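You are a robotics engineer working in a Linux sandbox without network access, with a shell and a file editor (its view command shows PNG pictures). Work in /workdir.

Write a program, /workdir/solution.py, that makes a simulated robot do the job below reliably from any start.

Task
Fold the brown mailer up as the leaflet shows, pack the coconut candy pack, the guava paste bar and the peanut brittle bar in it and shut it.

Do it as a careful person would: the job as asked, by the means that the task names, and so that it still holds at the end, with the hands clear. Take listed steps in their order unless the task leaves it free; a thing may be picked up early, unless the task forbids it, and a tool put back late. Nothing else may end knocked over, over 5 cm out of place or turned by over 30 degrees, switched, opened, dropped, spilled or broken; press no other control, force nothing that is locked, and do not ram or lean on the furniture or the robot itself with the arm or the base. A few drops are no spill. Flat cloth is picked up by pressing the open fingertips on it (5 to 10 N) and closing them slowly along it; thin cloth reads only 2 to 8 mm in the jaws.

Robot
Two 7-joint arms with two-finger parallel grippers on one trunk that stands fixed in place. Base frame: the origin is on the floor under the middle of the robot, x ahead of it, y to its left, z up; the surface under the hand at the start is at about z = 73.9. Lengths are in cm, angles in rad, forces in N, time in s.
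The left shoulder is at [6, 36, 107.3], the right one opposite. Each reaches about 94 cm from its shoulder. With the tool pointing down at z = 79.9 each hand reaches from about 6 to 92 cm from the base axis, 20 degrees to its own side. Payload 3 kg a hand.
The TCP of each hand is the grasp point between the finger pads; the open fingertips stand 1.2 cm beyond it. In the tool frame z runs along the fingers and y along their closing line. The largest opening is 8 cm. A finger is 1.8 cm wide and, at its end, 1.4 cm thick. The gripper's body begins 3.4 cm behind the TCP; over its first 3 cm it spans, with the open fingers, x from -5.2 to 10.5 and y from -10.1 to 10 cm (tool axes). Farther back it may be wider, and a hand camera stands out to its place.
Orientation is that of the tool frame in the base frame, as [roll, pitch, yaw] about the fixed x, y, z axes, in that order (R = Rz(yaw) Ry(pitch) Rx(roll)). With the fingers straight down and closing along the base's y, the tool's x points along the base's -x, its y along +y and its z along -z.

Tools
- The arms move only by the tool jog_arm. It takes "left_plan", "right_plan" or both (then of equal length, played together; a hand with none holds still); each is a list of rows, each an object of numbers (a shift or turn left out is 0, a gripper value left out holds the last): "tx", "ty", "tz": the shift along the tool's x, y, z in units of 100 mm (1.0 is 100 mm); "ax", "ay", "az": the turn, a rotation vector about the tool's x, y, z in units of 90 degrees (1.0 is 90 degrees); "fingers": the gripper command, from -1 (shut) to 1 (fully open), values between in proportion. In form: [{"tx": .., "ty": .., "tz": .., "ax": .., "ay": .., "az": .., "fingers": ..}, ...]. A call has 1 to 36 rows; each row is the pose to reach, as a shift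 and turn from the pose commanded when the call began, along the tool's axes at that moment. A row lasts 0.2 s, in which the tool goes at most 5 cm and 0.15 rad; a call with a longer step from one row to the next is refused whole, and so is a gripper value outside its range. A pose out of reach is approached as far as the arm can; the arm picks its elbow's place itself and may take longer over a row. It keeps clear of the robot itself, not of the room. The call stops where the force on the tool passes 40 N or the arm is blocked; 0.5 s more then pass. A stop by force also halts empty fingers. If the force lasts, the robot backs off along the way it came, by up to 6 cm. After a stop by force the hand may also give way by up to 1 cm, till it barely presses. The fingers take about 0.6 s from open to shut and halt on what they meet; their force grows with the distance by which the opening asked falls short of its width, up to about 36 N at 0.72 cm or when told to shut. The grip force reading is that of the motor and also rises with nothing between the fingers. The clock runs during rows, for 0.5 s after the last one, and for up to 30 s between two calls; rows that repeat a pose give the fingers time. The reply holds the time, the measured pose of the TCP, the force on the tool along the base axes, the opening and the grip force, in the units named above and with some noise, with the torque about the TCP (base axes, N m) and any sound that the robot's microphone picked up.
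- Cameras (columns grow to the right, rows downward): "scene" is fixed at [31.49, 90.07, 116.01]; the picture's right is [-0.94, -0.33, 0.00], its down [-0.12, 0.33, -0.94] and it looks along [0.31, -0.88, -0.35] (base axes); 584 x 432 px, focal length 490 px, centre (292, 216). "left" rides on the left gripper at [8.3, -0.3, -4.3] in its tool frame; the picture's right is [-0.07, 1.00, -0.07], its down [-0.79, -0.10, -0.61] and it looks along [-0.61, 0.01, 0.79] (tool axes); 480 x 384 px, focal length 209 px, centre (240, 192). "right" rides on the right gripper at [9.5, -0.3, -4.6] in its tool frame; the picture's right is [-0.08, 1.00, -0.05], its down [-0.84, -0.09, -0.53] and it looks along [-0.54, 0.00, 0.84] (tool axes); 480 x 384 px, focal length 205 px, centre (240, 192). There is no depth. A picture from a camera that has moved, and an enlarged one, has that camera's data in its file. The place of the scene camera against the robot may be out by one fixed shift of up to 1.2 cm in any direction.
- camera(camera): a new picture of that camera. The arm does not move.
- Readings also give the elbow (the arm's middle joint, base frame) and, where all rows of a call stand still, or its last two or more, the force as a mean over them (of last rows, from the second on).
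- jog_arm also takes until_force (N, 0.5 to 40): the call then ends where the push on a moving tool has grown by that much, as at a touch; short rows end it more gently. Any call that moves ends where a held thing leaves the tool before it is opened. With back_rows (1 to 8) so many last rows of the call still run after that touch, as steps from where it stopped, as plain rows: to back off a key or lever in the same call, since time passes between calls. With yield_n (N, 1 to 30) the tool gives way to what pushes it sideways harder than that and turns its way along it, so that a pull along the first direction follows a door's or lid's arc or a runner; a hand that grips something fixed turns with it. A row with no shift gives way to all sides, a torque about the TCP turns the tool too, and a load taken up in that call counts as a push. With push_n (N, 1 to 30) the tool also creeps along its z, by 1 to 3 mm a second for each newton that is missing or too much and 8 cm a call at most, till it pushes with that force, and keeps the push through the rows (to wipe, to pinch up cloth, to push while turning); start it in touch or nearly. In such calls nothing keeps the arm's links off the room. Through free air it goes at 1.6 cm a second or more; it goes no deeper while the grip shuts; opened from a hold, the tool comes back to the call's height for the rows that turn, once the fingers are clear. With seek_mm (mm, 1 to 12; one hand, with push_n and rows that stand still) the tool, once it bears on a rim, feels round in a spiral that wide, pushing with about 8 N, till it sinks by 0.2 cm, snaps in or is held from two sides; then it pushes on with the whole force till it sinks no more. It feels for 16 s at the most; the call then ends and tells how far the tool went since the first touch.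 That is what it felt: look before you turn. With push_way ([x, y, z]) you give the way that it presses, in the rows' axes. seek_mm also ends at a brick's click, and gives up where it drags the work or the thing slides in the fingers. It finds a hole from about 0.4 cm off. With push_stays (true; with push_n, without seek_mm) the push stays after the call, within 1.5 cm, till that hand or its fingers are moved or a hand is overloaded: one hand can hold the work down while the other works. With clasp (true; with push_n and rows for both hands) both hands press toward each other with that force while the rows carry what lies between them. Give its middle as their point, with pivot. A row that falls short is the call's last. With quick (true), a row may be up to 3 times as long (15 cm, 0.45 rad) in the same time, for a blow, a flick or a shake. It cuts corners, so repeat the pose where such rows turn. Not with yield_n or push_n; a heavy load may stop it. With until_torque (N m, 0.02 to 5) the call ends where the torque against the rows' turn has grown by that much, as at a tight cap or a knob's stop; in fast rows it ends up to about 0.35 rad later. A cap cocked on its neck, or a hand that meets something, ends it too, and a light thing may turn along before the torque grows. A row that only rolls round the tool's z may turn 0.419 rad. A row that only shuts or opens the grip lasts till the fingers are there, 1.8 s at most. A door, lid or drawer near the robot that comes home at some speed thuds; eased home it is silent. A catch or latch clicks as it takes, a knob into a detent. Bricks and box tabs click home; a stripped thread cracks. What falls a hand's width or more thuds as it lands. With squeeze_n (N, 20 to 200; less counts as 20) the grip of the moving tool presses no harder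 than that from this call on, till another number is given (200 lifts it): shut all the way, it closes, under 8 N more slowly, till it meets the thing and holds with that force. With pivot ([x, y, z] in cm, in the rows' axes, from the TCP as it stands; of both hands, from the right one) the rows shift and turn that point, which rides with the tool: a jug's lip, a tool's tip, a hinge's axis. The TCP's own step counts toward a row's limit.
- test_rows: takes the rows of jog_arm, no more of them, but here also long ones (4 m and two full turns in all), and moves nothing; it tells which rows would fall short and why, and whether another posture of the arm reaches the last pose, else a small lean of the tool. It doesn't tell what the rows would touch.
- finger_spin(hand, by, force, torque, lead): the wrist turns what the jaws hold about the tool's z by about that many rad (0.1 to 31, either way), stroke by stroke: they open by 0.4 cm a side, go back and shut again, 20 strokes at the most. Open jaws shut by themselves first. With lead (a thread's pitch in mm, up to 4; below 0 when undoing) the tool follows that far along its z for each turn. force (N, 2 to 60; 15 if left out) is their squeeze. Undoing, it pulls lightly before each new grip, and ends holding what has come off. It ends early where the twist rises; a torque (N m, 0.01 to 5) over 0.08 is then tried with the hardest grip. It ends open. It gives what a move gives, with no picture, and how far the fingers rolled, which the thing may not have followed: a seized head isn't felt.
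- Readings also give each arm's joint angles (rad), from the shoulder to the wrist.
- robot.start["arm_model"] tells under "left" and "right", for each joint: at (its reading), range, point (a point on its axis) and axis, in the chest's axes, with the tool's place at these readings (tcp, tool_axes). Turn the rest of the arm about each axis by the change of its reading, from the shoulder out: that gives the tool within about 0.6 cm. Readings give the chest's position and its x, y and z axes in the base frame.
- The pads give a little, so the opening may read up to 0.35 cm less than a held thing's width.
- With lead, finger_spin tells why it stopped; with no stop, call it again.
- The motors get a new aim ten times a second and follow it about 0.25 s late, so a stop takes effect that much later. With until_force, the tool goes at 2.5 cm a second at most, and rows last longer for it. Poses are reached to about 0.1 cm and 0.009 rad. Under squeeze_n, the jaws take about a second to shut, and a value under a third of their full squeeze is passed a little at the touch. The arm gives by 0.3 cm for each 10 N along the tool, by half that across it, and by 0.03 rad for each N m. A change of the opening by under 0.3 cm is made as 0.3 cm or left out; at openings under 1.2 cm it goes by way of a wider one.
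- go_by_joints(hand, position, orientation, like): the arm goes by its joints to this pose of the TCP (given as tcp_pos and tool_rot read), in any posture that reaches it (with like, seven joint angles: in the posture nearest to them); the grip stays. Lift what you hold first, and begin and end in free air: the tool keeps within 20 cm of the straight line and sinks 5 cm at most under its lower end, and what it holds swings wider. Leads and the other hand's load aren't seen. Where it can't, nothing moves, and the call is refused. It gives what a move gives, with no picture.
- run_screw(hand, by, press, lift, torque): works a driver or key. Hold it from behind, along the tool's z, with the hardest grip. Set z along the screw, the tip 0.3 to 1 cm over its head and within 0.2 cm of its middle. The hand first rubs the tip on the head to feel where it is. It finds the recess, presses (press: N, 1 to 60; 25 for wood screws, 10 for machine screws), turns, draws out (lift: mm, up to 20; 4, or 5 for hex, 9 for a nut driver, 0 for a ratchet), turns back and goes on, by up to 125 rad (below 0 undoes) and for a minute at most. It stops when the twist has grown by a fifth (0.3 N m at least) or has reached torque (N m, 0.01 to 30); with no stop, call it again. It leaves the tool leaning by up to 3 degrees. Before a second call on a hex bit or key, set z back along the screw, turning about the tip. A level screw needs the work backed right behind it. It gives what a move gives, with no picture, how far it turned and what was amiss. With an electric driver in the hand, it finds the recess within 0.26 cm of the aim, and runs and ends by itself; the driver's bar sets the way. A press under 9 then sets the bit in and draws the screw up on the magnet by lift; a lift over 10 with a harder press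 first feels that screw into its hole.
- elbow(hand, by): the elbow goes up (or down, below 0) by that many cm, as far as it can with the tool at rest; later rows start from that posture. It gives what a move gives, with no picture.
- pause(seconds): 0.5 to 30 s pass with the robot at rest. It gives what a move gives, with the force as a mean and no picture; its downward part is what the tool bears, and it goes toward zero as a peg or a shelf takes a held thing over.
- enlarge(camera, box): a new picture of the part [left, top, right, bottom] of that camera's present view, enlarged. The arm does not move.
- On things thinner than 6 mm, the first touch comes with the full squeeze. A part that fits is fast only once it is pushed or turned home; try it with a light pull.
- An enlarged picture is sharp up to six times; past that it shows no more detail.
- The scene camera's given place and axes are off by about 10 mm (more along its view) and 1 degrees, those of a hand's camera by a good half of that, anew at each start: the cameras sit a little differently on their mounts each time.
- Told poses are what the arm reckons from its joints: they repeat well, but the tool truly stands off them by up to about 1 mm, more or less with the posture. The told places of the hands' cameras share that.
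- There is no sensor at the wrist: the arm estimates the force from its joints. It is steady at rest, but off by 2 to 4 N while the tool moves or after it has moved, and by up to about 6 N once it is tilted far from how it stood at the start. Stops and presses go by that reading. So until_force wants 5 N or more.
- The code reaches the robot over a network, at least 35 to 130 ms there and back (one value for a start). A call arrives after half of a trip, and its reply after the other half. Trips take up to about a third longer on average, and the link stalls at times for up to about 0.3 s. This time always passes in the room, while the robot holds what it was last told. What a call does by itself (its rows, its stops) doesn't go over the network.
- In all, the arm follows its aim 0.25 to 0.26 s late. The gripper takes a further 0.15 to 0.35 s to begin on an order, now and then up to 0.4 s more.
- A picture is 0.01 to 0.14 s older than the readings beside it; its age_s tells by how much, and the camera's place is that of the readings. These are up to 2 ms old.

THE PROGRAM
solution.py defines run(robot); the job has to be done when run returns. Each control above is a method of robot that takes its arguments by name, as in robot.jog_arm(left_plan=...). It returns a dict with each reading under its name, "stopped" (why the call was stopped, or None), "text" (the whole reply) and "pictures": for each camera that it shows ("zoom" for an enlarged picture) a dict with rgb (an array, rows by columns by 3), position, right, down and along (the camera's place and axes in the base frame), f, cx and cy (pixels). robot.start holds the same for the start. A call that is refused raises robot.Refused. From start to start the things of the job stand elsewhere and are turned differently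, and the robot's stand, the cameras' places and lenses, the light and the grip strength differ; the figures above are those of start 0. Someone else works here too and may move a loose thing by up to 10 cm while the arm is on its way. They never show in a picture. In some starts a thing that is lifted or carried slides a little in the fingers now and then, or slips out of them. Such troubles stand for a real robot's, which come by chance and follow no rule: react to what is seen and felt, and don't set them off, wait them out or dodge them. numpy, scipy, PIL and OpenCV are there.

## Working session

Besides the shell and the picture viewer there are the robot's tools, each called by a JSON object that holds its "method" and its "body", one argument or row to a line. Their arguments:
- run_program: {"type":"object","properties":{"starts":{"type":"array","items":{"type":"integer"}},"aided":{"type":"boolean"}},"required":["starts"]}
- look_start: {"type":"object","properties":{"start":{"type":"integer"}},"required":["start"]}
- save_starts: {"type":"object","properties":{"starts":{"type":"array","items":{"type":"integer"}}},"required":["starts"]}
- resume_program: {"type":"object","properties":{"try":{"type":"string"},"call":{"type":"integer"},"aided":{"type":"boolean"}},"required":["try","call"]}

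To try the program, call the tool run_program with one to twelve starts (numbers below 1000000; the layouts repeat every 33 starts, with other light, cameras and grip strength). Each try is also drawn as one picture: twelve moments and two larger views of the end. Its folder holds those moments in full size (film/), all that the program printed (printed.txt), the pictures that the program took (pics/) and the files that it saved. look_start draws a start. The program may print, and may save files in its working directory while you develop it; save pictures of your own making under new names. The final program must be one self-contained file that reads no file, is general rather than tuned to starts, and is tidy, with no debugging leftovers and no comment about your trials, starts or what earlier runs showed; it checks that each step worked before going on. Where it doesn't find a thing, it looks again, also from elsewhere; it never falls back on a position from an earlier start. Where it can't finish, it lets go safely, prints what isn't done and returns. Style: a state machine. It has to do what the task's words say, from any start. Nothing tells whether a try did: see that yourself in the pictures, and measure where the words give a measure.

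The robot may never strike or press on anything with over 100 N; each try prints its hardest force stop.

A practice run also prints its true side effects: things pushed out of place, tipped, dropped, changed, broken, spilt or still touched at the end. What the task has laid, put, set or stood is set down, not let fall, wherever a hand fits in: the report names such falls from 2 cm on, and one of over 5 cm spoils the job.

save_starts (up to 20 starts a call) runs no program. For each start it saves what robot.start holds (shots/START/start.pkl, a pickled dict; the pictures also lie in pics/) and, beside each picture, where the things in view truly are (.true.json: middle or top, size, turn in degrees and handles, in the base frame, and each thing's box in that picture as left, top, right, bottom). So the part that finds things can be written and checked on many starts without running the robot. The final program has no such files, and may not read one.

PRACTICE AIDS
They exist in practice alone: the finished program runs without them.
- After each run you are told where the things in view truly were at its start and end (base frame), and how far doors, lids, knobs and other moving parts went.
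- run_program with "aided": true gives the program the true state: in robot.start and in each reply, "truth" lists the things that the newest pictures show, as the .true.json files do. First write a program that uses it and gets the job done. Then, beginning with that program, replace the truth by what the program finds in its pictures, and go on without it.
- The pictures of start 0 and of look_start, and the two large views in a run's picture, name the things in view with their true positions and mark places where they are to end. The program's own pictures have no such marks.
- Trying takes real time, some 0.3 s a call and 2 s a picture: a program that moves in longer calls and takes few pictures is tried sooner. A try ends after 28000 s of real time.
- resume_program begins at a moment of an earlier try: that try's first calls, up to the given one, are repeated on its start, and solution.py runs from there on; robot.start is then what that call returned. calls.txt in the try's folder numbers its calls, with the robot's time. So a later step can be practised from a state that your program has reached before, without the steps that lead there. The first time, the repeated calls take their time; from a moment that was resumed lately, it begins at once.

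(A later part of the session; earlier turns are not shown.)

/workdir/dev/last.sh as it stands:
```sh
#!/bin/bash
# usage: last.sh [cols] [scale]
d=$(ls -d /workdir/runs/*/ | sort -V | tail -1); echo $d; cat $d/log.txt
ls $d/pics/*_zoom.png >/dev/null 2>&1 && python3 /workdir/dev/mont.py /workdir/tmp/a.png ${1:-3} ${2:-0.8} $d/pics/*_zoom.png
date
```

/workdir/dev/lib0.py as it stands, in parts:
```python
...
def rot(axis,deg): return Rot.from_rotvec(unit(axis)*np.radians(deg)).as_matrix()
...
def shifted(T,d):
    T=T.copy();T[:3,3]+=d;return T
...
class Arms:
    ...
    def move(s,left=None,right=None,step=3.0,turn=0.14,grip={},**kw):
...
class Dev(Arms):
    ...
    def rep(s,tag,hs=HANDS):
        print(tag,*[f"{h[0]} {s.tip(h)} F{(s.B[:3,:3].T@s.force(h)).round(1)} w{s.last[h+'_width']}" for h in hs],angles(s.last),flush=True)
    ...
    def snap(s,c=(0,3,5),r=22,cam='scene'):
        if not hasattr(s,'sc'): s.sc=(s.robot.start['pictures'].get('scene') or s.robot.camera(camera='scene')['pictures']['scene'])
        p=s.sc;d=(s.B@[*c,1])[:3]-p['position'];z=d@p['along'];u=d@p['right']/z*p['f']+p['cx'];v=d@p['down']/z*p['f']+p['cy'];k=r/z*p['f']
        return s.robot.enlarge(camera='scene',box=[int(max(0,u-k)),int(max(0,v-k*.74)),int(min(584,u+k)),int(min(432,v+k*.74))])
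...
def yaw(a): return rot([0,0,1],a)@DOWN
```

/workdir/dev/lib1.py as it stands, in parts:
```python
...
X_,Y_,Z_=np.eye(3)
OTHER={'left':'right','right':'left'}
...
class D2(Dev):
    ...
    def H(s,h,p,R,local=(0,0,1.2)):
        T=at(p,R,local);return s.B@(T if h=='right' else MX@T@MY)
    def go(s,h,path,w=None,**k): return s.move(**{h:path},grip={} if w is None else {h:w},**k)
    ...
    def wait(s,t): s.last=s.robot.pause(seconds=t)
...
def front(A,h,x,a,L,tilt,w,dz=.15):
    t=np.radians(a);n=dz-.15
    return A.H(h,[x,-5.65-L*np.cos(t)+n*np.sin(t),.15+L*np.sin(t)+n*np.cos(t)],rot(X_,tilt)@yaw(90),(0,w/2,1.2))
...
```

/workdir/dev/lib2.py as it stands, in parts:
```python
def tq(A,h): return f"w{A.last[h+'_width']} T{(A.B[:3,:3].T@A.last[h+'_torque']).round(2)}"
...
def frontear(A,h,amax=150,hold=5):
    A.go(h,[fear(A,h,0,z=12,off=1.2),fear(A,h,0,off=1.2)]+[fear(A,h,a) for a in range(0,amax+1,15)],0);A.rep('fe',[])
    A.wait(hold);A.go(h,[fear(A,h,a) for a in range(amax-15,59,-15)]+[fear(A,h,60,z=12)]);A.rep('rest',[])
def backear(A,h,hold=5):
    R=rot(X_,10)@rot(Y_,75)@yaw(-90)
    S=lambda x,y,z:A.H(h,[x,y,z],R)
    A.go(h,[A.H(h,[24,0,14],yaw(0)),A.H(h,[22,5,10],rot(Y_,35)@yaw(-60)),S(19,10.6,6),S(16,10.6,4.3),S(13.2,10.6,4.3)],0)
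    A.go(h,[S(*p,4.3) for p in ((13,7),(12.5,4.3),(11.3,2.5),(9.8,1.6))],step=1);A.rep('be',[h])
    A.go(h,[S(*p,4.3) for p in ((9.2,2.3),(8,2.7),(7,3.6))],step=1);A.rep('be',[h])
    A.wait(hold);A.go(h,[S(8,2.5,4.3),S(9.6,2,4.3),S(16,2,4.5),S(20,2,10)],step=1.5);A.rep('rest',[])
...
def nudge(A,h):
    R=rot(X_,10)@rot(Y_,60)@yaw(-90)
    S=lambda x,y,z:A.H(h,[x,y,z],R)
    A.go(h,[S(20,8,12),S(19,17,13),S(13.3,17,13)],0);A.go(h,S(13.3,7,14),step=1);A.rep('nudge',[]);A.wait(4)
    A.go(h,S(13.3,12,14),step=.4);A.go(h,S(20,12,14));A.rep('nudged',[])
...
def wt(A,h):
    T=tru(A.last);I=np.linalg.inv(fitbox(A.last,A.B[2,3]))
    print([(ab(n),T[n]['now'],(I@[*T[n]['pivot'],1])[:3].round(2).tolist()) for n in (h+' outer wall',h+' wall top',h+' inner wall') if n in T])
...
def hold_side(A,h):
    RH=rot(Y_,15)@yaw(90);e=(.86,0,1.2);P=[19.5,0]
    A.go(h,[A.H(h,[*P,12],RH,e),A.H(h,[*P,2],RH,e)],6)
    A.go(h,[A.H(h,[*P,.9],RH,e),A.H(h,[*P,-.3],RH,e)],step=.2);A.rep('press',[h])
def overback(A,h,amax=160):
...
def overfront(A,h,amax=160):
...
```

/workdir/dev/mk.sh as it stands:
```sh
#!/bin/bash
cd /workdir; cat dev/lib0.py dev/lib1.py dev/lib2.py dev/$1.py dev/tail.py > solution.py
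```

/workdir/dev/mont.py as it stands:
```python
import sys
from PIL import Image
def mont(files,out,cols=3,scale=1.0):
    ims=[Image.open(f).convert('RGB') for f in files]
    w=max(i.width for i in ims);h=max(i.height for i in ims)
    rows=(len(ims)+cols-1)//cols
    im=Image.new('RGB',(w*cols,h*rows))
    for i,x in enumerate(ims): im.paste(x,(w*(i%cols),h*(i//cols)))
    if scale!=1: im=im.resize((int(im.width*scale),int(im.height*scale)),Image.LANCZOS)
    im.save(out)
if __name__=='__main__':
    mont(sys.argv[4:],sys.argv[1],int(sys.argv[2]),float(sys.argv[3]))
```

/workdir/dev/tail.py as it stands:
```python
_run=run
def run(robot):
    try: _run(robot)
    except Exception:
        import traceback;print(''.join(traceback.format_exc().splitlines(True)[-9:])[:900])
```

{"method": "resume_program", "body": {
  "try": "043_start0",
  "call": 42,
  "aided": true
}}

```text
start 0: the program ran to its end; ended at 148 s after 18 calls; force stops 0; side effects: sweets box flap is still touched; sweets box left inner is still touched; picture: runs/050_start0/film.png
truly, at the start (base frame, cm): brown mailer middle [54.9, -8.9, 74.0], turned -126.0 degrees; coconut candy pack middle [55.5, -48.6, 74.7]; brown mailer inside top [55.2, -9.1, 74.2], turned -126.0 degrees; guava paste bar middle [36.4, -34.7, 74.7], turned 133.0 degrees; peanut brittle bar middle [47.3, 25.6, 74.6], turned -139.0 degrees; brown mailer left front ear middle [54.4, 6.3, 74.0], turned to -0.0 degrees (shut 90.0, open 0.0); brown mailer front wall middle [47.3, -3.4, 74.0], turned to 0.0 degrees (shut 90.0, open 0.0); brown mailer left outer wall middle [62.8, 2.2, 74.0], turned to -0.0 degrees (shut 90.0, open 0.0); brown mailer left wall top middle [65.2, 5.5, 74.0],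 turned to 0.0 degrees (shut 90.0, open 0.0); brown mailer left inner wall middle [67.6, 8.8, 74.0], turned to 0.0 degrees (shut 90.0, open 0.0); brown mailer right front ear middle [40.4, -13.2, 74.0], turned to -0.0 degrees (shut 90.0, open 0.0); brown mailer right inner wall middle [42.2, -26.5, 74.0], turned to 0.0 degrees (shut 90.0, open 0.0); brown mailer right wall top middle [44.6, -23.2, 74.0], turned to 0.0 degrees (shut 90.0, open 0.0); brown mailer right back ear middle [55.4, -24.0, 74.0], turned to 0.0 degrees (shut 90.0, open 0.0); brown mailer left back ear middle [69.4, -4.5, 74.0], turned to 0.0 degrees (shut 90.0, open 0.0); brown mailer right outer wall middle [47.0, -19.9, 74.0], turned to -0.0 degrees (shut 90.0, open 0.0)
truly, at the end (base frame, cm): brown mailer middle [46.9, -4.8, 74.1], turned -89.0 degrees; coconut candy pack middle [55.5, -48.6, 74.7]; brown mailer inside top [47.3, -4.8, 74.2], turned -89.0 degrees; peanut brittle bar middle [47.0, 25.8, 74.6], turned -143.0 degrees; brown mailer left wall top middle [46.6, 12.9, 74.0], turned to 0.1 degrees (shut 90.0, open 0.0); brown mailer left inner wall middle [46.6, 16.9, 74.0], turned to 0.3 degrees (shut 90.0, open 0.0); brown mailer tuck flap middle [36.8, -5.0, 85.9], turned to -4.8 degrees (shut 90.0, open 0.0); brown mailer left outer wall middle [46.7, 8.8, 74.1], turned to -0.4 degrees (shut 90.0, open 0.0); brown mailer front wall middle [38.1, -5.0, 76.0], turned to 32.3 degrees (shut 90.0, open 0.0); brown mailer left front ear middle [38.0, 7.1, 76.0], turned to 0.6 degrees (shut 90.0, open 0.0); brown mailer left lid wing middle [45.0, 6.6, 82.8], turned to 1.4 degrees (shut 90.0, open 0.0); brown mailer lid middle [45.1, -4.9, 82.9], turned to 55.2 degrees (shut 90.0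, open 0.0); brown mailer right front ear middle [38.4, -17.0, 76.0], turned to 0.6 degrees (shut 90.0, open 0.0); brown mailer left back ear middle [52.9, 6.7, 78.0], turned to -41.3 degrees (shut 90.0, open 0.0); brown mailer right lid wing middle [45.3, -16.4, 82.8], turned to 1.2 degrees (shut 90.0, open 0.0); brown mailer back wall middle [51.4, -4.8, 77.7], turned to 107.1 degrees (shut 90.0, open 0.0)
truly, parts that move: brown mailer left front ear turns from 90 (shut) to 0 (open) degrees: -0 at the start, -0 to 0.7 on the way, 0.6 at the end; brown mailer front wall turns from 90 (shut) to 0 (open) degrees: 0 at the start, -56.8 to 88.9 on the way, 32.3 at the end; brown mailer left outer wall turns from 90 (shut) to 0 (open) degrees: -0 at the start, -2.4 to 0.4 on the way, -0.4 at the end; brown mailer left wall top turns from 90 (shut) to 0 (open) degrees: 0 at the start, -0.2 to 0.1 on the way, 0.1 at the end; brown mailer left inner wall turns from 90 (shut) to 0 (open) degrees: 0 at the start, 0 to 0.3 on the way, 0.3 at the end; brown mailer right front ear turns from 90 (shut) to 0 (open) degrees: -0 at the start, -0 to 0.6 on the way, 0.6 at the end; brown mailer right inner wall turns from 90 (shut) to 0 (open) degrees: 0 at the start, 0 to 0 on the way, -0 at the end; brown mailer right wall top turns from 90 (shut) to 0 (open) degrees: 0 at the start, 0 to 0 on the way, 0 at the end
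```

```bash
cd /workdir; bash dev/last.sh 1 1
```

```text
/workdir/runs/050_start0/
free BW=68 FW=43 | [ 0.4  2.3 -0. ] -4.4 t0
press l[-18.7   0.    0.5]F[-2 -5 18] | [ 0.4  2.3 -0. ] -4.3 t0
131 r[1.9 2.  5.7]F[ 0 -5 10] BW=138 LBE=-3 LLW=-7 lid=25 RBE=-3 | [ 0.4  2.5 -0. ] -4.0 t0
138 r[1.9 1.7 5.1]F[-1  0  8] BW=142 LBE=-10 LLW=0 lid=28 RBE=-10 | [ 0.4  2.5 -0. ] -4.0 t0
144 r[1.8 1.4 4.6]F[-1  4 10] BW=145 LBE=-18 lid=29 RBE=-18 | [ 0.4  2.5 -0. ] -4.0 t0
150 r[1.8 1.2 4.3]F[-1  8 12] BW=148 FW=34 LBE=-26 RBE=-26 | [ 0.4  2.5 -0. ] -4.1 t0
156 r[1.8 1.  3.9]F[ 0  9 19] BW=151 FW=28 LBE=-34 RBE=-34 | [ 0.4  2.5 -0. ] -4.1 t0
162 r[1.8 0.7 3.3]F[-2 10 20] BW=156 FW=22 LBE=-50 lid=24 RBE=-50 | [ 0.4  2.5 -0. ] -4.1 t0
w r[1.8 0.4 2.8]F[-3  5  8] BW=161 FW=19 LBE=-73 lid=18 RBE=-73 | [ 0.4  2.4 -0. ] -4.2 t0
w r[1.8 0.4 2.8]F[-3  5  8] | [ 0.4  2.4 -0. ] -4.2 t0
w r[1.8 0.4 2.7]F[-3  5  7] | [ 0.4  2.4 -0. ] -4.2 t0
rest BW=139 FW=32 LBE=-41 LLW=3 lid=16 TF=-3 | [ 0.4  2.4 -0. ] -4.2 t0
   EXTRA {'right hand out of reach, approached as far as the arm can': "row 4 (row 4: the arm would meet the robot's body; short by 1.8 cm and 0.122 rad)"}
   STOP None ['right hand out of reach, approached as far as the arm can']
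    A.go(h,[W(a) for a in range(45,136,15)]);A.rep('135',[h])
    ~~~~^^^^^^^^^^^^^^^^^^^^^^^^^^^^^^^^^^^^
  File "solution.py", line 113, in go
    def go(s,h,path,w=None,**k): return s.move(**{h:path},grip={} if w is None else {h:w},**k)
                                        ~~~~~~^^^^^^^^^^^^^^^^^^^^^^^^^^^^^^^^^^^^^^^^^^^^^^^^
  File "solution.py", line 57, in move
    if 'until_force' not in kw and 'push_n' not in kw: raise RuntimeError('stopped')
                                                       ^^^^^^^^^^^^^^^^^^^^^^^^^^^^^
RuntimeError: stopped

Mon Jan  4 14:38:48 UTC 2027
```

```bash
cd /workdir; sed -i 's/P=\[19.5,0\]/P=[22,0]/' dev/lib2.py; cat > dev/e21.py <<'EOF'
def run(robot):
    A=D2(robot,73.885);A.cmd['left'][2,3]-=.2
    hold_side(A,'right')
    A.go('left',[front(A,'left',7.5,a,4.9,90-a,0) for a in (78,67,55)]);A.go('left',[A.cmd['left']],4);A.go('left',[front(A,'left',7.5,55,10,35,0),A.H('left',[20,-8,18],yaw(90))]);A.rep('free',[])
    overback(A,'left',162);overfront(A,'left',165)
EOF
bash dev/mk.sh e21
```

```text
(no output)
```

{"method": "resume_program", "body": {
  "try": "043_start0",
  "call": 42,
  "aided": true
}}

```text
start 0: the program ran to its end; ended at 177 s after 29 calls; force stops 0; side effects: sweets box right inner is still touched; picture: runs/051_start0/film.png
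truly, at the start (base frame, cm): brown mailer middle [54.9, -8.9, 74.0], turned -126.0 degrees; coconut candy pack middle [55.5, -48.6, 74.7]; brown mailer inside top [55.2, -9.1, 74.2], turned -126.0 degrees; guava paste bar middle [36.4, -34.7, 74.7], turned 133.0 degrees; peanut brittle bar middle [47.3, 25.6, 74.6], turned -139.0 degrees; brown mailer left front ear middle [54.4, 6.3, 74.0], turned to -0.0 degrees (shut 90.0, open 0.0); brown mailer front wall middle [47.3, -3.4, 74.0], turned to 0.0 degrees (shut 90.0, open 0.0); brown mailer left outer wall middle [62.8, 2.2, 74.0], turned to -0.0 degrees (shut 90.0, open 0.0); brown mailer left wall top middle [65.2, 5.5, 74.0], turned to 0.0 degrees (shut 90.0, open 0.0); brown mailer left inner wall middle [67.6, 8.8, 74.0], turned to 0.0 degrees (shut 90.0, open 0.0); brown mailer right front ear middle [40.4, -13.2, 74.0], turned to -0.0 degrees (shut 90.0, open 0.0); brown mailer right inner wall middle [42.2, -26.5, 74.0], turned to 0.0 degrees (shut 90.0, open 0.0); brown mailer right wall top middle [44.6, -23.2, 74.0], turned to 0.0 degrees (shut 90.0, open 0.0); brown mailer right back ear middle [55.4, -24.0, 74.0], turned to 0.0 degrees (shut 90.0, open 0.0); brown mailer left back ear middle [69.4, -4.5, 74.0], turned to 0.0 degrees (shut 90.0, open 0.0); brown mailer right outer wall middle [47.0, -19.9, 74.0], turned to -0.0 degrees (shut 90.0, open 0.0)
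truly, at the end (base frame, cm): brown mailer middle [43.6, -4.4, 74.0], turned -93.0 degrees; coconut candy pack middle [55.5, -48.6, 74.7]; brown mailer inside top [44.0, -4.5, 74.2], turned -93.0 degrees; guava paste bar middle [40.0, -48.1, 74.7], turned 180.0 degrees; peanut brittle bar middle [47.0, 25.8, 74.6], turned -144.0 degrees; brown mailer right inner wall middle [42.4, -26.1, 74.0], turned to 0.1 degrees (shut 90.0, open 0.0); brown mailer right wall top middle [42.6, -22.1, 74.0], turned to -0.1 degrees (shut 90.0, open 0.0); brown mailer right outer wall middle [42.8, -18.0, 74.0], turned to 0.0 degrees (shut 90.0, open 0.0); brown mailer front wall middle [35.0, -4.0, 76.4], turned to 38.7 degrees (shut 90.0, open 0.0); brown mailer right front ear middle [34.5, -16.0, 76.3], turned to 0.6 degrees (shut 90.0, open 0.0); brown mailer right back ear middle [49.8, -16.1, 77.8], turned to -42.8 degrees (shut 90.0, open 0.0); brown mailer left front ear middle [35.8, 8.0, 76.3], turned to 0.6 degrees (shut 90.0, open 0.0); brown mailer lid middle [47.3, -4.6, 86.9], turned to 1.6 degrees (shut 90.0, open 0.0); brown mailer right lid wing middle [46.6, -16.1, 86.8], turned to 0.9 degrees (shut 90.0, open 0.0); brown mailer left lid wing middle [47.9, 6.8, 86.8], turned to 0.3 degrees (shut 90.0, open 0.0); brown mailer tuck flap middle [49.4, -4.7, 93.9], turned to -71.5 degrees (shut 90.0, open 0.0)
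truly, parts that move: brown mailer left front ear turns from 90 (shut) to 0 (open) degrees: -0 at the start, -0 to 0.6 on the way, 0.6 at the end; brown mailer front wall turns from 90 (shut) to 0 (open) degrees: 0 at the start, 0 to 89 on the way, 38.7 at the end; brown mailer left outer wall turns from 90 (shut) to 0 (open) degrees: -0 at the start, -0 to 0.6 on the way, 0.1 at the end; brown mailer left wall top turns from 90 (shut) to 0 (open) degrees: 0 at the start, 0 to 0.1 on the way, 0.1 at the end; brown mailer left inner wall turns from 90 (shut) to 0 (open) degrees: 0 at the start, 0 to 0.1 on the way, 0.1 at the end; brown mailer right front ear turns from 90 (shut) to 0 (open) degrees: -0 at the start, -0 to 0.6 on the way, 0.6 at the end; brown mailer right inner wall turns from 90 (shut) to 0 (open) degrees: 0 at the start, 0 to 1.3 on the way, 0.1 at the end; brown mailer right wall top turns from 90 (shut) to 0 (open) degrees: 0 at the start, -0.2 to 0.9 on the way, -0.1 at the end
```

```bash
cd /workdir; bash dev/last.sh 1 1
```

```text
/workdir/runs/051_start0/
press r[21.1 -0.1  0.5]F[-1 -4 14] BW=66 FW=89 | [-0.  0. -0.] 0.2 t0
free | [-0.1  0.  -0. ] 0.1 t0
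131 l[-1.9  2.1  6.3]F[ -3 -10  24] BW=140 FW=49 LBE=-5 lid=-4 RBE=-5 TF=-140 | [-0.   0.1 -0. ] 0.0 t0
138 l[-1.8  1.6  5.8]F[-4 -9 25] BW=145 LBE=-17 lid=-7 RBE=-17 | [-0.   0.1 -0. ] 0.0 t0
144 l[-1.8  1.1  5.3]F[ -5 -10  28] BW=148 LBE=-25 RBE=-25 | [-0.   0.1 -0. ] 0.0 t0
150 l[-1.8  0.6  4.9]F[ -8 -13  33] BW=151 LBE=-33 lid=-8 RBE=-33 | [-0.   0.1 -0. ] 0.0 t0
156 l[-1.9  0.5  3.9]F[-3 -6 20] BW=154 FW=48 LBE=-45 lid=12 RBE=-45 TF=-137 | [ 0.   1.5 -0. ] -1.9 t0
162 l[-1.9  0.1  3.1]F[ 0 -7 19] BW=159 FW=37 LBE=-64 lid=9 RBE=-64 TF=-135 | [ 0.   1.5 -0. ] -1.9 t0
w l[-1.9  0.2  2.9]F[ 0 -6 14] BW=161 FW=36 LBE=-75 lid=6 RBE=-75 | [ 0.   1.5 -0. ] -1.9 t0
w l[-1.9  0.2  2.9]F[ 0 -6 14] | [ 0.   1.5 -0. ] -1.9 t0
w l[-1.9  0.2  2.9]F[ 0 -6 14] | [ 0.   1.5 -0. ] -2.0 t0
rest BW=99 FW=39 lid=2 RBE=-43 TF=-72 | [ 0.   1.5 -0. ] -1.9 t0
135 l[-3.1 -1.9  5.1]F[ 1 -1 -1] | [ 0.   1.5 -0. ] -1.9 t0
141 l[-3.1 -1.5  4.6]F[ 0 -1 -2] | [ 0.   1.5 -0. ] -1.9 t0
147 l[-3.1 -1.1  4. ]F[ 0  0 -1] LBE=-43 | [ 0.   1.5 -0. ] -1.9 t0
153 l[-3.  -0.7  3.4]F[ 0  0 -1] | [ 0.   1.5 -0. ] -1.9 t0
159 l[-3.1 -0.4  2.8]F[2 0 0] | [ 0.   1.5 -0. ] -1.9 t0
165 l[-3.1 -0.2  2.2]F[ 1 -1  0] | [ 0.   1.5 -0. ] -1.9 t0
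w l[-3.  -0.2  2.2]F[ 1 -1  0] | [ 0.   1.5 -0. ] -1.9 t0
w l[-3.  -0.2  2.2]F[ 1 -1  0] | [ 0.   1.5 -0. ] -1.9 t0
w l[-3.  -0.2  2.2]F[ 1 -1  0] | [ 0.   1.5 -0. ] -1.9 t0
rest | [ 0.   1.5 -0. ] -2.0 t0
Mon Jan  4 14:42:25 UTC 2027
```

```bash
cd /workdir; cat >> dev/lib2.py <<'EOF'
def overback(A,h,amax=163):
    def W(a,r=6.7,off=0):
        t=np.radians(a);n=.15+off
        return A.H(h,[2,5.65+r*np.cos(t)+n*np.sin(t),.15+r*np.sin(t)-n*np.cos(t)],rot(X_,-np.interp(a,[125,145],[12,0]))@yaw(180),(-.86,0,1.2))
    A.go(h,[A.H(h,[24,22,24],yaw(150)),W(50,26),W(58,23)],0)
    A.go(h,[W(a,r) for a,r in ((75,22.5),(90,22.5),(105,22),(118,20),(126,15),(128,11),(128,8),(130,6.7))],step=3);A.rep('131',[h])
    for a in range(139,amax+1,6): A.go(h,W(a),step=.1 if a>140 else .3);A.rep(str(a),[h])
    A.wait(5);A.rep('w',[h])
    A.go(h,[W(a) for a in (150,135)]+[W(a,r) for a,r in ((128,8),(128,11),(126,15),(118,20),(105,22),(85,23),(85,29))],step=3);A.rep('rest',[])
def letgo(A,h):
    A.go(h,[front(A,h,7.5,a,4.9,90-a,0) for a in (78,67,55)]);A.go(h,[A.cmd[h]],4);A.go(h,[front(A,h,7.5,55,10,35,0),A.H(h,[20,-8,18],yaw(90))]);A.rep('free',[])
def repinch(A,h):
    X=7.5;W=5.4
    def E(a,t,d=2.4,off=0):
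        r=np.radians(a);return A.H(h,[X,-5.65-7.45*np.cos(r)-off,7.45*np.sin(r)],rot(X_,t)@yaw(90),(0,W/2,1.2-d))
    A.go(h,[A.H(h,[20,5,30],yaw(130)),A.H(h,[16,-14,18],yaw(90)),shifted(E(30,35,off=1),[0,0,5]),E(30,35,off=1)],W)
    A.go(h,[front(A,h,X,55,4.6,35,0)],step=1);A.rep('in',[h])
    A.go(h,[A.cmd[h]]*8,(W,1.3));A.go(h,[A.cmd[h]],0);A.rep('pinch '+tq(A,h),[h])
    o=OTHER[h];A.go(o,[shifted(A.cmd[o],[0,0,3]),A.H(o,[24,-5,14],yaw(60))],4)
    A.go(h,[front(A,h,X,a,4.6,90-a,0) for a in (67,78,90)]);A.go(h,shifted(A.cmd[h],[0,0,-.4]));A.rep('down',[h])
EOF
cat > dev/e21.py <<'EOF'
def run(robot):
    A=D2(robot,73.885);A.cmd['left'][2,3]-=.2
    hold_side(A,'right');letgo(A,'left')
    overback(A,'left');repinch(A,'left')
    frontear(A,'right');backear(A,'right');A.snap((5,0,8),20)
EOF
bash dev/mk.sh e21
```

```text
(no output)
```

{"method": "resume_program", "body": {
  "try": "043_start0",
  "call": 42,
  "aided": true
}}

```text
start 0: the program ran to its end; ended at 191 s after 30 calls; force stops 0; side effects: sweets box front is still touched; picture: runs/052_start0/film.png
truly, at the start (base frame, cm): brown mailer middle [54.9, -8.9, 74.0], turned -126.0 degrees; coconut candy pack middle [55.5, -48.6, 74.7]; brown mailer inside top [55.2, -9.1, 74.2], turned -126.0 degrees; guava paste bar middle [36.4, -34.7, 74.7], turned 133.0 degrees; peanut brittle bar middle [47.3, 25.6, 74.6], turned -139.0 degrees; brown mailer left front ear middle [54.4, 6.3, 74.0], turned to -0.0 degrees (shut 90.0, open 0.0); brown mailer front wall middle [47.3, -3.4, 74.0], turned to 0.0 degrees (shut 90.0, open 0.0); brown mailer left outer wall middle [62.8, 2.2, 74.0], turned to -0.0 degrees (shut 90.0, open 0.0); brown mailer left wall top middle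 [65.2, 5.5, 74.0], turned to 0.0 degrees (shut 90.0, open 0.0); brown mailer left inner wall middle [67.6, 8.8, 74.0], turned to 0.0 degrees (shut 90.0, open 0.0); brown mailer right front ear middle [40.4, -13.2, 74.0], turned to -0.0 degrees (shut 90.0, open 0.0); brown mailer right inner wall middle [42.2, -26.5, 74.0], turned to 0.0 degrees (shut 90.0, open 0.0); brown mailer right wall top middle [44.6, -23.2, 74.0], turned to 0.0 degrees (shut 90.0, open 0.0); brown mailer right back ear middle [55.4, -24.0, 74.0], turned to 0.0 degrees (shut 90.0, open 0.0); brown mailer left back ear middle [69.4, -4.5, 74.0], turned to 0.0 degrees (shut 90.0, open 0.0); brown mailer right outer wall middle [47.0, -19.9, 74.0], turned to -0.0 degrees (shut 90.0, open 0.0)
truly, at the end (base frame, cm): brown mailer middle [42.2, -4.4, 74.0], turned -91.0 degrees; coconut candy pack middle [55.5, -48.6, 74.7]; brown mailer inside top [42.6, -4.4, 74.2], turned -91.0 degrees; guava paste bar middle [40.0, -48.1, 74.7], turned 180.0 degrees; peanut brittle bar middle [46.9, 25.9, 74.6], turned -145.0 degrees; brown mailer left front ear middle [36.8, 7.7, 77.6], turned to 0.6 degrees (shut 90.0, open 0.0); brown mailer front wall middle [36.5, -4.3, 77.8], turned to 90.0 degrees (shut 90.0, open 0.0); brown mailer left outer wall middle [42.4, 9.2, 74.0], turned to 0.2 degrees (shut 90.0, open 0.0); brown mailer right inner wall middle [41.7, -26.1, 74.1], turned to 0.2 degrees (shut 90.0, open 0.0); brown mailer right lid wing middle [47.1, -16.0, 87.0], turned to -1.4 degrees (shut 90.0, open 0.0); brown mailer right wall top middle [41.8, -22.1, 74.0], turned to -0.0 degrees (shut 90.0, open 0.0); brown mailer right back ear middle [49.0, -16.1, 77.7], turned to -37.1 degrees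 (shut 90.0, open 0.0); brown mailer right outer wall middle [41.9, -18.0, 74.0], turned to 0.0 degrees (shut 90.0, open 0.0); brown mailer left wall top middle [42.5, 13.2, 74.1], turned to 0.1 degrees (shut 90.0, open 0.0); brown mailer left lid wing middle [47.5, 7.0, 86.9], turned to -0.7 degrees (shut 90.0, open 0.0); brown mailer left back ear middle [49.3, 7.0, 77.7], turned to -34.3 degrees (shut 90.0, open 0.0)
truly, parts that move: brown mailer left front ear turns from 90 (shut) to 0 (open) degrees: -0 at the start, -0 to 0.6 on the way, 0.6 at the end; brown mailer front wall turns from 90 (shut) to 0 (open) degrees: 0 at the start, 0 to 90.3 on the way, 90 at the end; brown mailer left outer wall turns from 90 (shut) to 0 (open) degrees: -0 at the start, -0 to 0.6 on the way, 0.2 at the end; brown mailer left wall top turns from 90 (shut) to 0 (open) degrees: 0 at the start, 0 to 0.1 on the way, 0.1 at the end; brown mailer left inner wall turns from 90 (shut) to 0 (open) degrees: 0 at the start, 0 to 0.1 on the way, 0.1 at the end; brown mailer right front ear turns from 90 (shut) to 0 (open) degrees: -0 at the start, -0 to 153.9 on the way, 89.9 at the end; brown mailer right inner wall turns from 90 (shut) to 0 (open) degrees: 0 at the start, 0 to 1.2 on the way, 0.2 at the end; brown mailer right wall top turns from 90 (shut) to 0 (open) degrees: 0 at the start, -0.1 to 0.9 on the way, -0 at the end
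```

```bash
cd /workdir; bash dev/last.sh 1 1
```

```text
/workdir/runs/052_start0/
press r[21.1 -0.1  0.5]F[-1 -4 14] BW=66 FW=89 | [-0.  0. -0.] 0.2 t0
free | [-0.1  0.  -0. ] 0.1 t0
131 l[-1.9  2.4  5.4]F[0 1 1] BW=129 FW=49 lid=2 | [-0.   0.1 -0. ] 0.1 t0
139 l[-2.   1.7  4.9]F[0 1 4] BW=136 LBE=-2 RBE=-2 | [-0. -0. -0.] 0.2 t0
145 l[-2.   1.3  4.6]F[-2  3  6] BW=140 LBE=-8 RBE=-8 | [-0.  -0.1 -0. ] 0.3 t0
151 l[-2.   1.   4.2]F[-4  3 11] BW=145 LBE=-17 RBE=-17 | [-0.  -0.1 -0. ] 0.3 t0
157 l[-2.   0.8  3.8]F[-4  4 18] BW=148 LBE=-27 RBE=-27 | [-0.  -0.1 -0. ] 0.3 t0
163 l[-1.9  0.5  3.4]F[-6  2 24] BW=153 LBE=-40 RBE=-40 | [-0.  -0.1 -0. ] 0.3 t0
w l[-1.9  0.2  2.7]F[-3 -2  9] BW=159 FW=47 LBE=-68 RBE=-68 | [-0.  -0.1 -0. ] 0.3 t0
rest BW=97 RBE=-35 | [-0.  -0.1 -0. ] 0.3 t0
in l[-7.5 -8.2  4.2]F[ 0 -1 -1] | [-0.  -0.1 -0. ] 0.4 t0
pinch w0.24 T[-0.01  0.01  0.19] l[-7.6 -8.3  4.2]F[ 0 -2 -1] FW=56 | [-0.   0.   0.1] 0.2 t0
down l[-7.5 -5.6  4.9]F[-4 -2 11] BW=92 FW=90 LBE=-35 | [ 0.1  0.1 -0. ] 0.1 t0
fe BW=80 RFE=153 RLW=-1 | [ 0.1  0.1 -0. ] -0.2 t0
rest RFE=90 | [ 0.1  0.1 -0. ] -0.1 t0
be r[9.8 1.4 4.4]F[3 0 1] BW=95 | [ 0.1  0.1 -0. ] -0.1 t0
be r[7.  3.5 4.4]F[ 3 -3  1] BW=93 lid=-0 RBE=-67 | [ 0.1  0.1 -0. ] 0.1 t0
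rest RBE=-37 | [ 0.1  0.1 -0. ] -0.0 t0
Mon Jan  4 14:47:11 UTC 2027
```

```bash
cd /workdir; grep -n . runs/052_start0/calls.txt | sed -n '58,72p' | tr '\n' ';'; cat >> dev/lib2.py <<'EOF'
def fear(A,h,a,r=3.3,z=5.1,off=0,psi=-25):
    t=np.radians(a);d=np.array([np.cos(t),np.sin(t)]);n=np.array([d[1],-d[0]]);q=np.radians(a-psi)
    return A.H(h,[*([9.49,-5.65]+r*d+(.15+.86*abs(np.cos(q))+1.33*abs(np.sin(q))+off)*n),z],yaw(psi))
def backear(A,h,hold=5):
    R=rot(X_,10)@rot(Y_,75)@yaw(-90)
    S=lambda x,y,z:A.H(h,[x,y,z],R)
    A.go(h,[A.H(h,[24,0,14],yaw(-25)),A.H(h,[24,5,10],rot(Y_,35)@yaw(-60)),S(20,12.5,6),S(16,12.5,4.3),S(12.6,12.5,4.3)],0);A.rep('at',[])
    A.go(h,[S(*p,4.3) for p in ((13,7),(12.5,4.3),(11.3,2.5),(9.8,1.6))],step=1);A.rep('be',[h])
    A.go(h,[S(*p,4.3) for p in ((9.2,2.1),(8,2.5),(6.8,3.3))],step=1);A.rep('be',[h])
    A.wait(hold);A.go(h,[S(8,2.3,4.3),S(9.6,1.6,4.3),S(16,1.6,4.5),S(22,2,8)],step=1.5);A.rep('rest',[])
def side(A,h):
    o=OTHER[h];T0=A.cmd[o]
    S=lambda x,z,t,w=0:A.H(h,[x,-1,z],rot(Y_,t)@yaw(0),(0,w/2+1.33,1.2))
    U=lambda x,z:A.H(h,[x,-3.6,z],rot(Y_,45)@yaw(-90),(.86,0,1.2))
    A.go(h,[U(27,9),U(27,2.7)],0)
    A.go(o,shifted(T0,[0,0,6]),step=1);A.rep('lifted',[])
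    A.go(h,[U(23.5,2.7)],step=1)
    A.move(**{o:T0,h:U(22.8,4.5)},step=1);A.rep('down',[])
    A.go(h,[U(21,7.5),U(18.8,9.8)],step=1);A.rep('up',[h])
    for p in ((18,10,50),(14,10.4,50),(9.8,10.6,45),(7.2,10.2,25),(5.2,8.8,5)): A.go(h,S(*p),step=1);A.rep('s',[h])
def roll(A,h):
    G=lambda xo,w,z:A.H(h,[xo-w/2,-1,z],yaw(0))
    for w in (2,4,5.6): A.go(h,G(5.6+w,w,8.6),w)
    A.rep('open',[h])
    A.go(h,[G(10.8,5.6,7),G(10.3,5.6,5),G(10.3,5.6,3.8)],step=.8);A.rep('down',[h])
    for w in (4,2.8,2,1.4,1.0,.6):
        A.go(h,G(10.0 if w>.9 else 9.8,w,3.8),w);A.rep(f'w{w} '+tq(A,h),[h]);wt(A,h)
EOF
cat > dev/e21.py <<'EOF'
def run(robot):
    A=D2(robot,73.885);A.cmd['left'][2,3]-=.35
    frontear(A,'right');backear(A,'right');nudge(A,'right');side(A,'right');roll(A,'right');A.snap((9,0,5),12)
EOF
bash dev/mk.sh e21
```

```text
58:58 147.1 s jog_arm;59:59 150.2 s jog_arm;60:60 151.2 s jog_arm;61:61 152.9 s jog_arm;62:62 154.6 s jog_arm;63:63 155.4 s jog_arm;64:64 162.8 s jog_arm;65:65 168.4 s pause;66:66 172.0 s jog_arm;67:67 177.7 s jog_arm;68:68 180.7 s jog_arm;69:69 182.2 s jog_arm;70:70 187.7 s pause;71:71 190.9 s jog_arm;72:72 190.9 s enlarge;
```

{"method": "resume_program", "body": {
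  "try": "052_start0",
  "call": 63,
  "aided": true
}}

```text
start 0: the program ran to its end; ended at 210 s after 17 calls; force stops 1, the hardest at 40 N; side effects: sweets box front is still touched; sweets box right inner is still touched; picture: runs/053_start0/film.png
truly, at the start (base frame, cm): brown mailer middle [54.9, -8.9, 74.0], turned -126.0 degrees; coconut candy pack middle [55.5, -48.6, 74.7]; brown mailer inside top [55.2, -9.1, 74.2], turned -126.0 degrees; guava paste bar middle [36.4, -34.7, 74.7], turned 133.0 degrees; peanut brittle bar middle [47.3, 25.6, 74.6], turned -139.0 degrees; brown mailer left front ear middle [54.4, 6.3, 74.0], turned to -0.0 degrees (shut 90.0, open 0.0); brown mailer front wall middle [47.3, -3.4, 74.0], turned to 0.0 degrees (shut 90.0, open 0.0); brown mailer left outer wall middle [62.8, 2.2, 74.0], turned to -0.0 degrees (shut 90.0, open 0.0); brown mailer left wall top middle [65.2, 5.5, 74.0], turned to 0.0 degrees (shut 90.0, open 0.0); brown mailer left inner wall middle [67.6, 8.8, 74.0], turned to 0.0 degrees (shut 90.0, open 0.0); brown mailer right front ear middle [40.4, -13.2, 74.0], turned to -0.0 degrees (shut 90.0, open 0.0); brown mailer right inner wall middle [42.2, -26.5, 74.0], turned to 0.0 degrees (shut 90.0, open 0.0); brown mailer right wall top middle [44.6, -23.2, 74.0], turned to 0.0 degrees (shut 90.0, open 0.0); brown mailer right back ear middle [55.4, -24.0, 74.0], turned to 0.0 degrees (shut 90.0, open 0.0); brown mailer left back ear middle [69.4, -4.5, 74.0], turned to 0.0 degrees (shut 90.0, open 0.0); brown mailer right outer wall middle [47.0, -19.9, 74.0], turned to -0.0 degrees (shut 90.0, open 0.0)
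truly, at the end (base frame, cm): brown mailer middle [42.2, -4.4, 74.1], turned -91.0 degrees; coconut candy pack middle [55.5, -48.6, 74.7]; brown mailer inside top [42.6, -4.4, 74.3], turned -91.0 degrees; guava paste bar middle [40.0, -48.1, 74.7], turned 180.0 degrees; peanut brittle bar middle [46.6, 26.3, 74.6], turned -150.0 degrees; brown mailer left front ear middle [36.8, 7.8, 77.7], turned to 0.6 degrees (shut 90.0, open 0.0); brown mailer right inner wall middle [41.8, -25.3, 78.0], turned to 7.6 degrees (shut 90.0, open 0.0); brown mailer front wall middle [36.5, -4.2, 77.9], turned to 89.4 degrees (shut 90.0, open 0.0); brown mailer right wall top middle [41.8, -21.8, 76.1], turned to 8.2 degrees (shut 90.0, open 0.0); brown mailer left outer wall middle [42.4, 9.2, 74.1], turned to 0.3 degrees (shut 90.0, open 0.0); brown mailer right outer wall middle [41.9, -17.9, 75.1], turned to 13.5 degrees (shut 90.0, open 0.0); brown mailer left wall top middle [42.5, 13.3, 74.1], turned to 0.1 degrees (shut 90.0, open 0.0); brown mailer left back ear middle [49.2, 7.3, 77.6], turned to -27.0 degrees (shut 90.0, open 0.0); brown mailer left lid wing middle [48.0, 7.1, 87.0], turned to -0.2 degrees (shut 90.0, open 0.0); brown mailer back wall middle [47.9, -4.5, 77.8], turned to 89.8 degrees (shut 90.0, open 0.0); brown mailer right front ear middle [38.8, -13.9, 77.8], turned to 87.3 degrees (shut 90.0, open 0.0)
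truly, parts that move: brown mailer left front ear turns from 90 (shut) to 0 (open) degrees: -0 at the start, -0 to 0.6 on the way, 0.6 at the end; brown mailer front wall turns from 90 (shut) to 0 (open) degrees: 0 at the start, 0 to 92 on the way, 89.4 at the end; brown mailer left outer wall turns from 90 (shut) to 0 (open) degrees: -0 at the start, -0 to 0.6 on the way, 0.3 at the end; brown mailer left wall top turns from 90 (shut) to 0 (open) degrees: 0 at the start, 0 to 0.1 on the way, 0.1 at the end; brown mailer left inner wall turns from 90 (shut) to 0 (open) degrees: 0 at the start, 0 to 0.1 on the way, 0 at the end; brown mailer right front ear turns from 90 (shut) to 0 (open) degrees: -0 at the start, -0 to 151.6 on the way, 87.3 at the end; brown mailer right inner wall turns from 90 (shut) to 0 (open) degrees: 0 at the start, 0 to 7.6 on the way, 7.6 at the end; brown mailer right wall top turns from 90 (shut) to 0 (open) degrees: 0 at the start, -0.1 to 8.2 on the way, 8.2 at the end
```

```bash
cd /workdir; bash dev/last.sh 1 1
```

```text
/workdir/runs/053_start0/
fe BW=92 FW=90 lid=2 RBE=-35 RFE=152 | [-0.   0.1 -0. ] 0.5 t0
rest LBE=-35 RFE=87 | [ 0.   0.1 -0. ] 0.1 t0
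at | [ 0.1  0.  -0. ] 0.0 t0
be r[10.2  1.8  4.4]F[13  5  6] FW=92 RBE=85 | [ 0.  -0.8 -0. ] -2.7 t0
be r[7.9 3.6 4.3]F[24  5  6] RBE=120 | [-0.7  0.1 -0. ] 2.6 t0
rest BW=83 FW=90 RBE=79 | [-0.1  0.2 -0. ] 1.0 t0
nudge BW=92 RLW=2 | [-0.1  0.1 -0. ] 0.3 t0
nudged | [ 0.  0. -0.] 0.0 t0
lifted FW=64 LBE=-32 | [-0.1 -0.6  3.2] -0.0 t26
   STOP stopped in row 6 (left hand): the force on the tool passed its limit at 40 N (the readings are from after the stop); the commanded pose is now the measured one []
    frontear(A,'right');backear(A,'right');nudge(A,'right');side(A,'right');roll(A,'right');A.snap((9,0,5),12)
                                                            ~~~~^^^^^^^^^^^
  File "solution.py", line 341, in side
    A.move(**{o:T0,h:U(22.8,4.5)},step=1);A.rep('down',[])
    ~~~~~~^^^^^^^^^^^^^^^^^^^^^^^^^^^^^^^
  File "solution.py", line 57, in move
    if 'until_force' not in kw and 'push_n' not in kw: raise RuntimeError('stopped')
                                                       ^^^^^^^^^^^^^^^^^^^^^^^^^^^^^
RuntimeError: stopped

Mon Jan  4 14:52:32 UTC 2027
```

```bash
cd /workdir; cat >> dev/lib2.py <<'EOF'
def backear(A,h,hold=5,amax=155):
    R=rot(X_,10)@rot(Y_,75)@yaw(-90)
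    S=lambda x,y,z:A.H(h,[x,y,z],R)
    def E(a,r,z):
        t=np.radians(a);p=np.array([9.49,5.65])+r*np.array([np.cos(t),-np.sin(t)])+.15*np.array([np.sin(t),np.cos(t)])
        return S(p[0]+.2,p[1]+(1.4 if a<=90 else -1.4),z)
    A.go(h,[A.H(h,[24,0,14],yaw(-25)),A.H(h,[24,5,10],rot(Y_,35)@yaw(-60)),S(20,12.5,6),S(16,12.5,4.2),S(12.4,12.5,4.2)],0)
    A.go(h,[E(0,3.8,4.2),E(25,4.4,4.2),E(45,4.6,4.2)],step=1.5);A.rep('45',[h])
    for p in ((60,4.4,4.6),(75,4.1,5.0),(90,3.8,5.4),(105,1.4,5.4),(120,2.6,4.9),(135,3.4,4.4),(amax,3.8,4.2)): A.go(h,E(*p),step=.8);A.rep(str(p[0]),[h])
    A.wait(hold);A.go(h,[E(130,4,4.2),E(110,4,4.2),S(10.5,.8,4.2),S(16,.8,4.5),S(22,2,8)],step=1.5);A.rep('rest',[])
def side(A,h):
    o=OTHER[h];T0=A.cmd[o]
    S=lambda x,z,t,w=0:A.H(h,[x,-1,z],rot(Y_,t)@yaw(0),(0,w/2+1.33,1.2))
    U=lambda x,z:A.H(h,[x,-3.6,z],rot(Y_,45)@yaw(-90),(.86,0,1.2))
    A.go(h,[U(27,9),U(27,2.7)],0)
    A.go(o,shifted(T0,[0,0,6]),step=1);A.rep('lifted',[])
    A.go(h,[U(23.5,2.7)],step=1)
    A.move(**{o:shifted(T0,[0,0,.7]),h:U(22.8,4.5)},step=1);A.go(o,T0,step=.15);A.rep('down',[o])
    A.go(h,[U(21,7.5),U(18.8,9.8)],step=1);A.rep('up',[h])
    for p in ((18,10,50),(14,10.4,50),(9.8,10.6,45),(7.2,10.2,25),(5.2,8.8,5)): A.go(h,S(*p),step=1);A.rep('s',[h])
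EOF
cat > dev/e21.py <<'EOF'
def run(robot):
    A=D2(robot,73.885);A.cmd['left'][2,3]-=.2
    backear(A,'right');nudge(A,'right');side(A,'right');roll(A,'right');A.snap((9,0,5),12)
EOF
bash dev/mk.sh e21
```

```text
(no output)
```

{"method": "resume_program", "body": {
  "try": "053_start0",
  "call": 66,
  "aided": true
}}

```text
start 0: the program ran to its end; ended at 231 s after 31 calls; force stops 1, the hardest at 57 N; side effects: sweets box front is still touched; sweets box right front ear is still touched; picture: runs/054_start0/film.png
truly, at the start (base frame, cm): brown mailer middle [54.9, -8.9, 74.0], turned -126.0 degrees; coconut candy pack middle [55.5, -48.6, 74.7]; brown mailer inside top [55.2, -9.1, 74.2], turned -126.0 degrees; guava paste bar middle [36.4, -34.7, 74.7], turned 133.0 degrees; peanut brittle bar middle [47.3, 25.6, 74.6], turned -139.0 degrees; brown mailer left front ear middle [54.4, 6.3, 74.0], turned to -0.0 degrees (shut 90.0, open 0.0); brown mailer front wall middle [47.3, -3.4, 74.0], turned to 0.0 degrees (shut 90.0, open 0.0); brown mailer left outer wall middle [62.8, 2.2, 74.0], turned to -0.0 degrees (shut 90.0, open 0.0); brown mailer left wall top middle [65.2, 5.5, 74.0], turned to 0.0 degrees (shut 90.0, open 0.0); brown mailer left inner wall middle [67.6, 8.8, 74.0], turned to 0.0 degrees (shut 90.0, open 0.0); brown mailer right front ear middle [40.4, -13.2, 74.0], turned to -0.0 degrees (shut 90.0, open 0.0); brown mailer right inner wall middle [42.2, -26.5, 74.0], turned to 0.0 degrees (shut 90.0, open 0.0); brown mailer right wall top middle [44.6, -23.2, 74.0], turned to 0.0 degrees (shut 90.0, open 0.0); brown mailer right back ear middle [55.4, -24.0, 74.0], turned to 0.0 degrees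 (shut 90.0, open 0.0); brown mailer left back ear middle [69.4, -4.5, 74.0], turned to 0.0 degrees (shut 90.0, open 0.0); brown mailer right outer wall middle [47.0, -19.9, 74.0], turned to -0.0 degrees (shut 90.0, open 0.0)
truly, at the end (base frame, cm): brown mailer middle [42.2, -4.3, 74.1], turned -91.0 degrees; coconut candy pack middle [55.5, -48.6, 74.7]; brown mailer inside top [42.6, -4.3, 74.2], turned -91.0 degrees; guava paste bar middle [40.0, -48.1, 74.7], turned 180.0 degrees; peanut brittle bar middle [46.9, 26.0, 74.6], turned -146.0 degrees; brown mailer left front ear middle [36.8, 7.8, 77.7], turned to 0.6 degrees (shut 90.0, open 0.0); brown mailer right front ear middle [39.0, -14.5, 77.6], turned to 73.6 degrees (shut 90.0, open 0.0); brown mailer right back ear middle [45.2, -14.1, 77.7], turned to 84.1 degrees (shut 90.0, open 0.0); brown mailer front wall middle [36.7, -4.3, 77.8], turned to 91.7 degrees (shut 90.0, open 0.0); brown mailer right lid wing middle [47.6, -15.9, 87.0], turned to 1.2 degrees (shut 90.0, open 0.0); brown mailer right outer wall middle [42.1, -17.9, 74.0], turned to 0.2 degrees (shut 90.0, open 0.0); brown mailer left outer wall middle [42.4, 9.3, 74.1], turned to 0.3 degrees (shut 90.0, open 0.0); brown mailer back wall middle [47.9, -4.4, 77.8], turned to 89.8 degrees (shut 90.0, open 0.0); brown mailer lid middle [47.8, -4.4, 87.1], turned to 1.1 degrees (shut 90.0, open 0.0); brown mailer right wall top middle [42.0, -21.9, 74.2], turned to 25.9 degrees (shut 90.0, open 0.0); brown mailer left wall top middle [42.4, 13.4, 74.2], turned to 0.1 degrees (shut 90.0, open 0.0)
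truly, parts that move: brown mailer left front ear turns from 90 (shut) to 0 (open) degrees: -0 at the start, -0 to 0.6 on the way, 0.6 at the end; brown mailer front wall turns from 90 (shut) to 0 (open) degrees: 0 at the start, 0 to 91.7 on the way, 91.7 at the end; brown mailer left outer wall turns from 90 (shut) to 0 (open) degrees: -0 at the start, -0 to 0.6 on the way, 0.3 at the end; brown mailer left wall top turns from 90 (shut) to 0 (open) degrees: 0 at the start, 0 to 0.1 on the way, 0.1 at the end; brown mailer left inner wall turns from 90 (shut) to 0 (open) degrees: 0 at the start, 0 to 0.1 on the way, 0 at the end; brown mailer right front ear turns from 90 (shut) to 0 (open) degrees: -0 at the start, -0 to 151.6 on the way, 73.6 at the end; brown mailer right inner wall turns from 90 (shut) to 0 (open) degrees: 0 at the start, -0.6 to 14.2 on the way, -0.6 at the end; brown mailer right wall top turns from 90 (shut) to 0 (open) degrees: 0 at the start, 0 to 55.8 on the way, 25.9 at the end
```

```bash
cd /workdir; bash dev/last.sh 1 1
```

```text
/workdir/runs/054_start0/
45 r[13.2  4.   4.3]F[6 3 3] FW=90 RBE=35 RFE=87 | [ 0.1 -0.2  0.1] -0.8 t0
60 r[12.   3.3  4.6]F[ 4  0 -1] RBE=58 | [ 0.1 -0.1  0.1] -0.4 t0
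75 r[10.9  3.1  5. ]F[6 0 0] BW=90 RBE=75 | [ 0.1 -0.1  0.1] -0.4 t0
90 r[9.8 3.2 5.4]F[ 5  1 -1] BW=87 RBE=91 | [ 0.  -0.   0.1] -0.0 t0
105 r[9.5 2.8 5.4]F[ 6  1 -2] BW=90 RBE=98 | [0.  0.  0.1] 0.0 t0
120 r[9.  2.1 5. ]F[11  5  3] BW=92 RBE=107 | [-0.1 -0.1 -0. ] 0.0 t0
135 r[7.3 1.6 4.4]F[ 4 -1  2] RBE=133 RFE=89 | [-0.2 -0.1 -0. ] 0.5 t0
155 r[6.3 2.4 4.3]F[ 4 -1  1] BW=88 RBE=148 RFE=87 | [-0.2 -0.  -0. ] 0.5 t0
rest BW=81 LBE=-35 RBE=84 | [ 0.1 -0.2 -0. ] -0.8 t0
nudge BW=92 RFE=70 RLW=1 | [ 0.1 -0.1 -0. ] -0.3 t0
nudged | [ 0.1 -0.1 -0. ] -0.3 t0
lifted FW=64 LBE=-33 | [-0.  -0.7  3.2] -0.4 t26
down l[-7.6 -5.7  5. ]F[-2 -2 10] BW=90 FW=89 LBE=-27 RIW=11 ROW=11 RWT=12 | [0.1 0.  0.1] 0.1 t1
up r[19.4 -3.7  9.2]F[ 2 -2 -3] RIW=14 RWT=56 | [ 0.1 -0.   0.1] -0.0 t0
s r[18.8 -1.1  9. ]F[ 1  0 -1] RIW=-1 ROW=-0 RWT=26 | [0.1 0.  0.1] 0.1 t0
s r[14.8 -1.1  9.5]F[ 3 -1  0] | [ 0.1  0.  -0. ] 0.1 t0
s r[10.7 -1.   9.7]F[ 2 -1 -1] | [ 0.1 -0.  -0. ] -0.0 t0
s r[ 8.4 -1.   9.7]F[ 1 -3 -2] | [ 0.1  0.  -0. ] -0.2 t0
s r[ 6.5 -1.1  8.7]F[ 1  1 -1] | [ 0.1  0.  -0. ] -0.2 t0
open r[ 8.4 -1.   8.7]F[-1 -1 -2] | [ 0.1  0.  -0. ] -0.1 t0
   STOP stopped in row 8 (right hand): the force on the tool passed its limit at 57 N (the readings are from after the stop); the commanded pose is now the measured one []
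    A.go(h,[G(10.8,5.6,7),G(10.3,5.6,5),G(10.3,5.6,3.8)],step=.8);A.rep('down',[h])
    ~~~~^^^^^^^^^^^^^^^^^^^^^^^^^^^^^^^^^^^^^^^^^^^^^^^^^^^^^^^^^
  File "solution.py", line 113, in go
    def go(s,h,path,w=None,**k): return s.move(**{h:path},grip={} if w is None else {h:w},**k)
                                        ~~~~~~^^^^^^^^^^^^^^^^^^^^^^^^^^^^^^^^^^^^^^^^^^^^^^^^
  File "solution.py", line 57, in move
    if 'until_force' not in kw and 'push_n' not in kw: raise RuntimeError('stopped')
                                                       ^^^^^^^^^^^^^^^^^^^^^^^^^^^^^
RuntimeError: stopped

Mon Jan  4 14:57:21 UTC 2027
```

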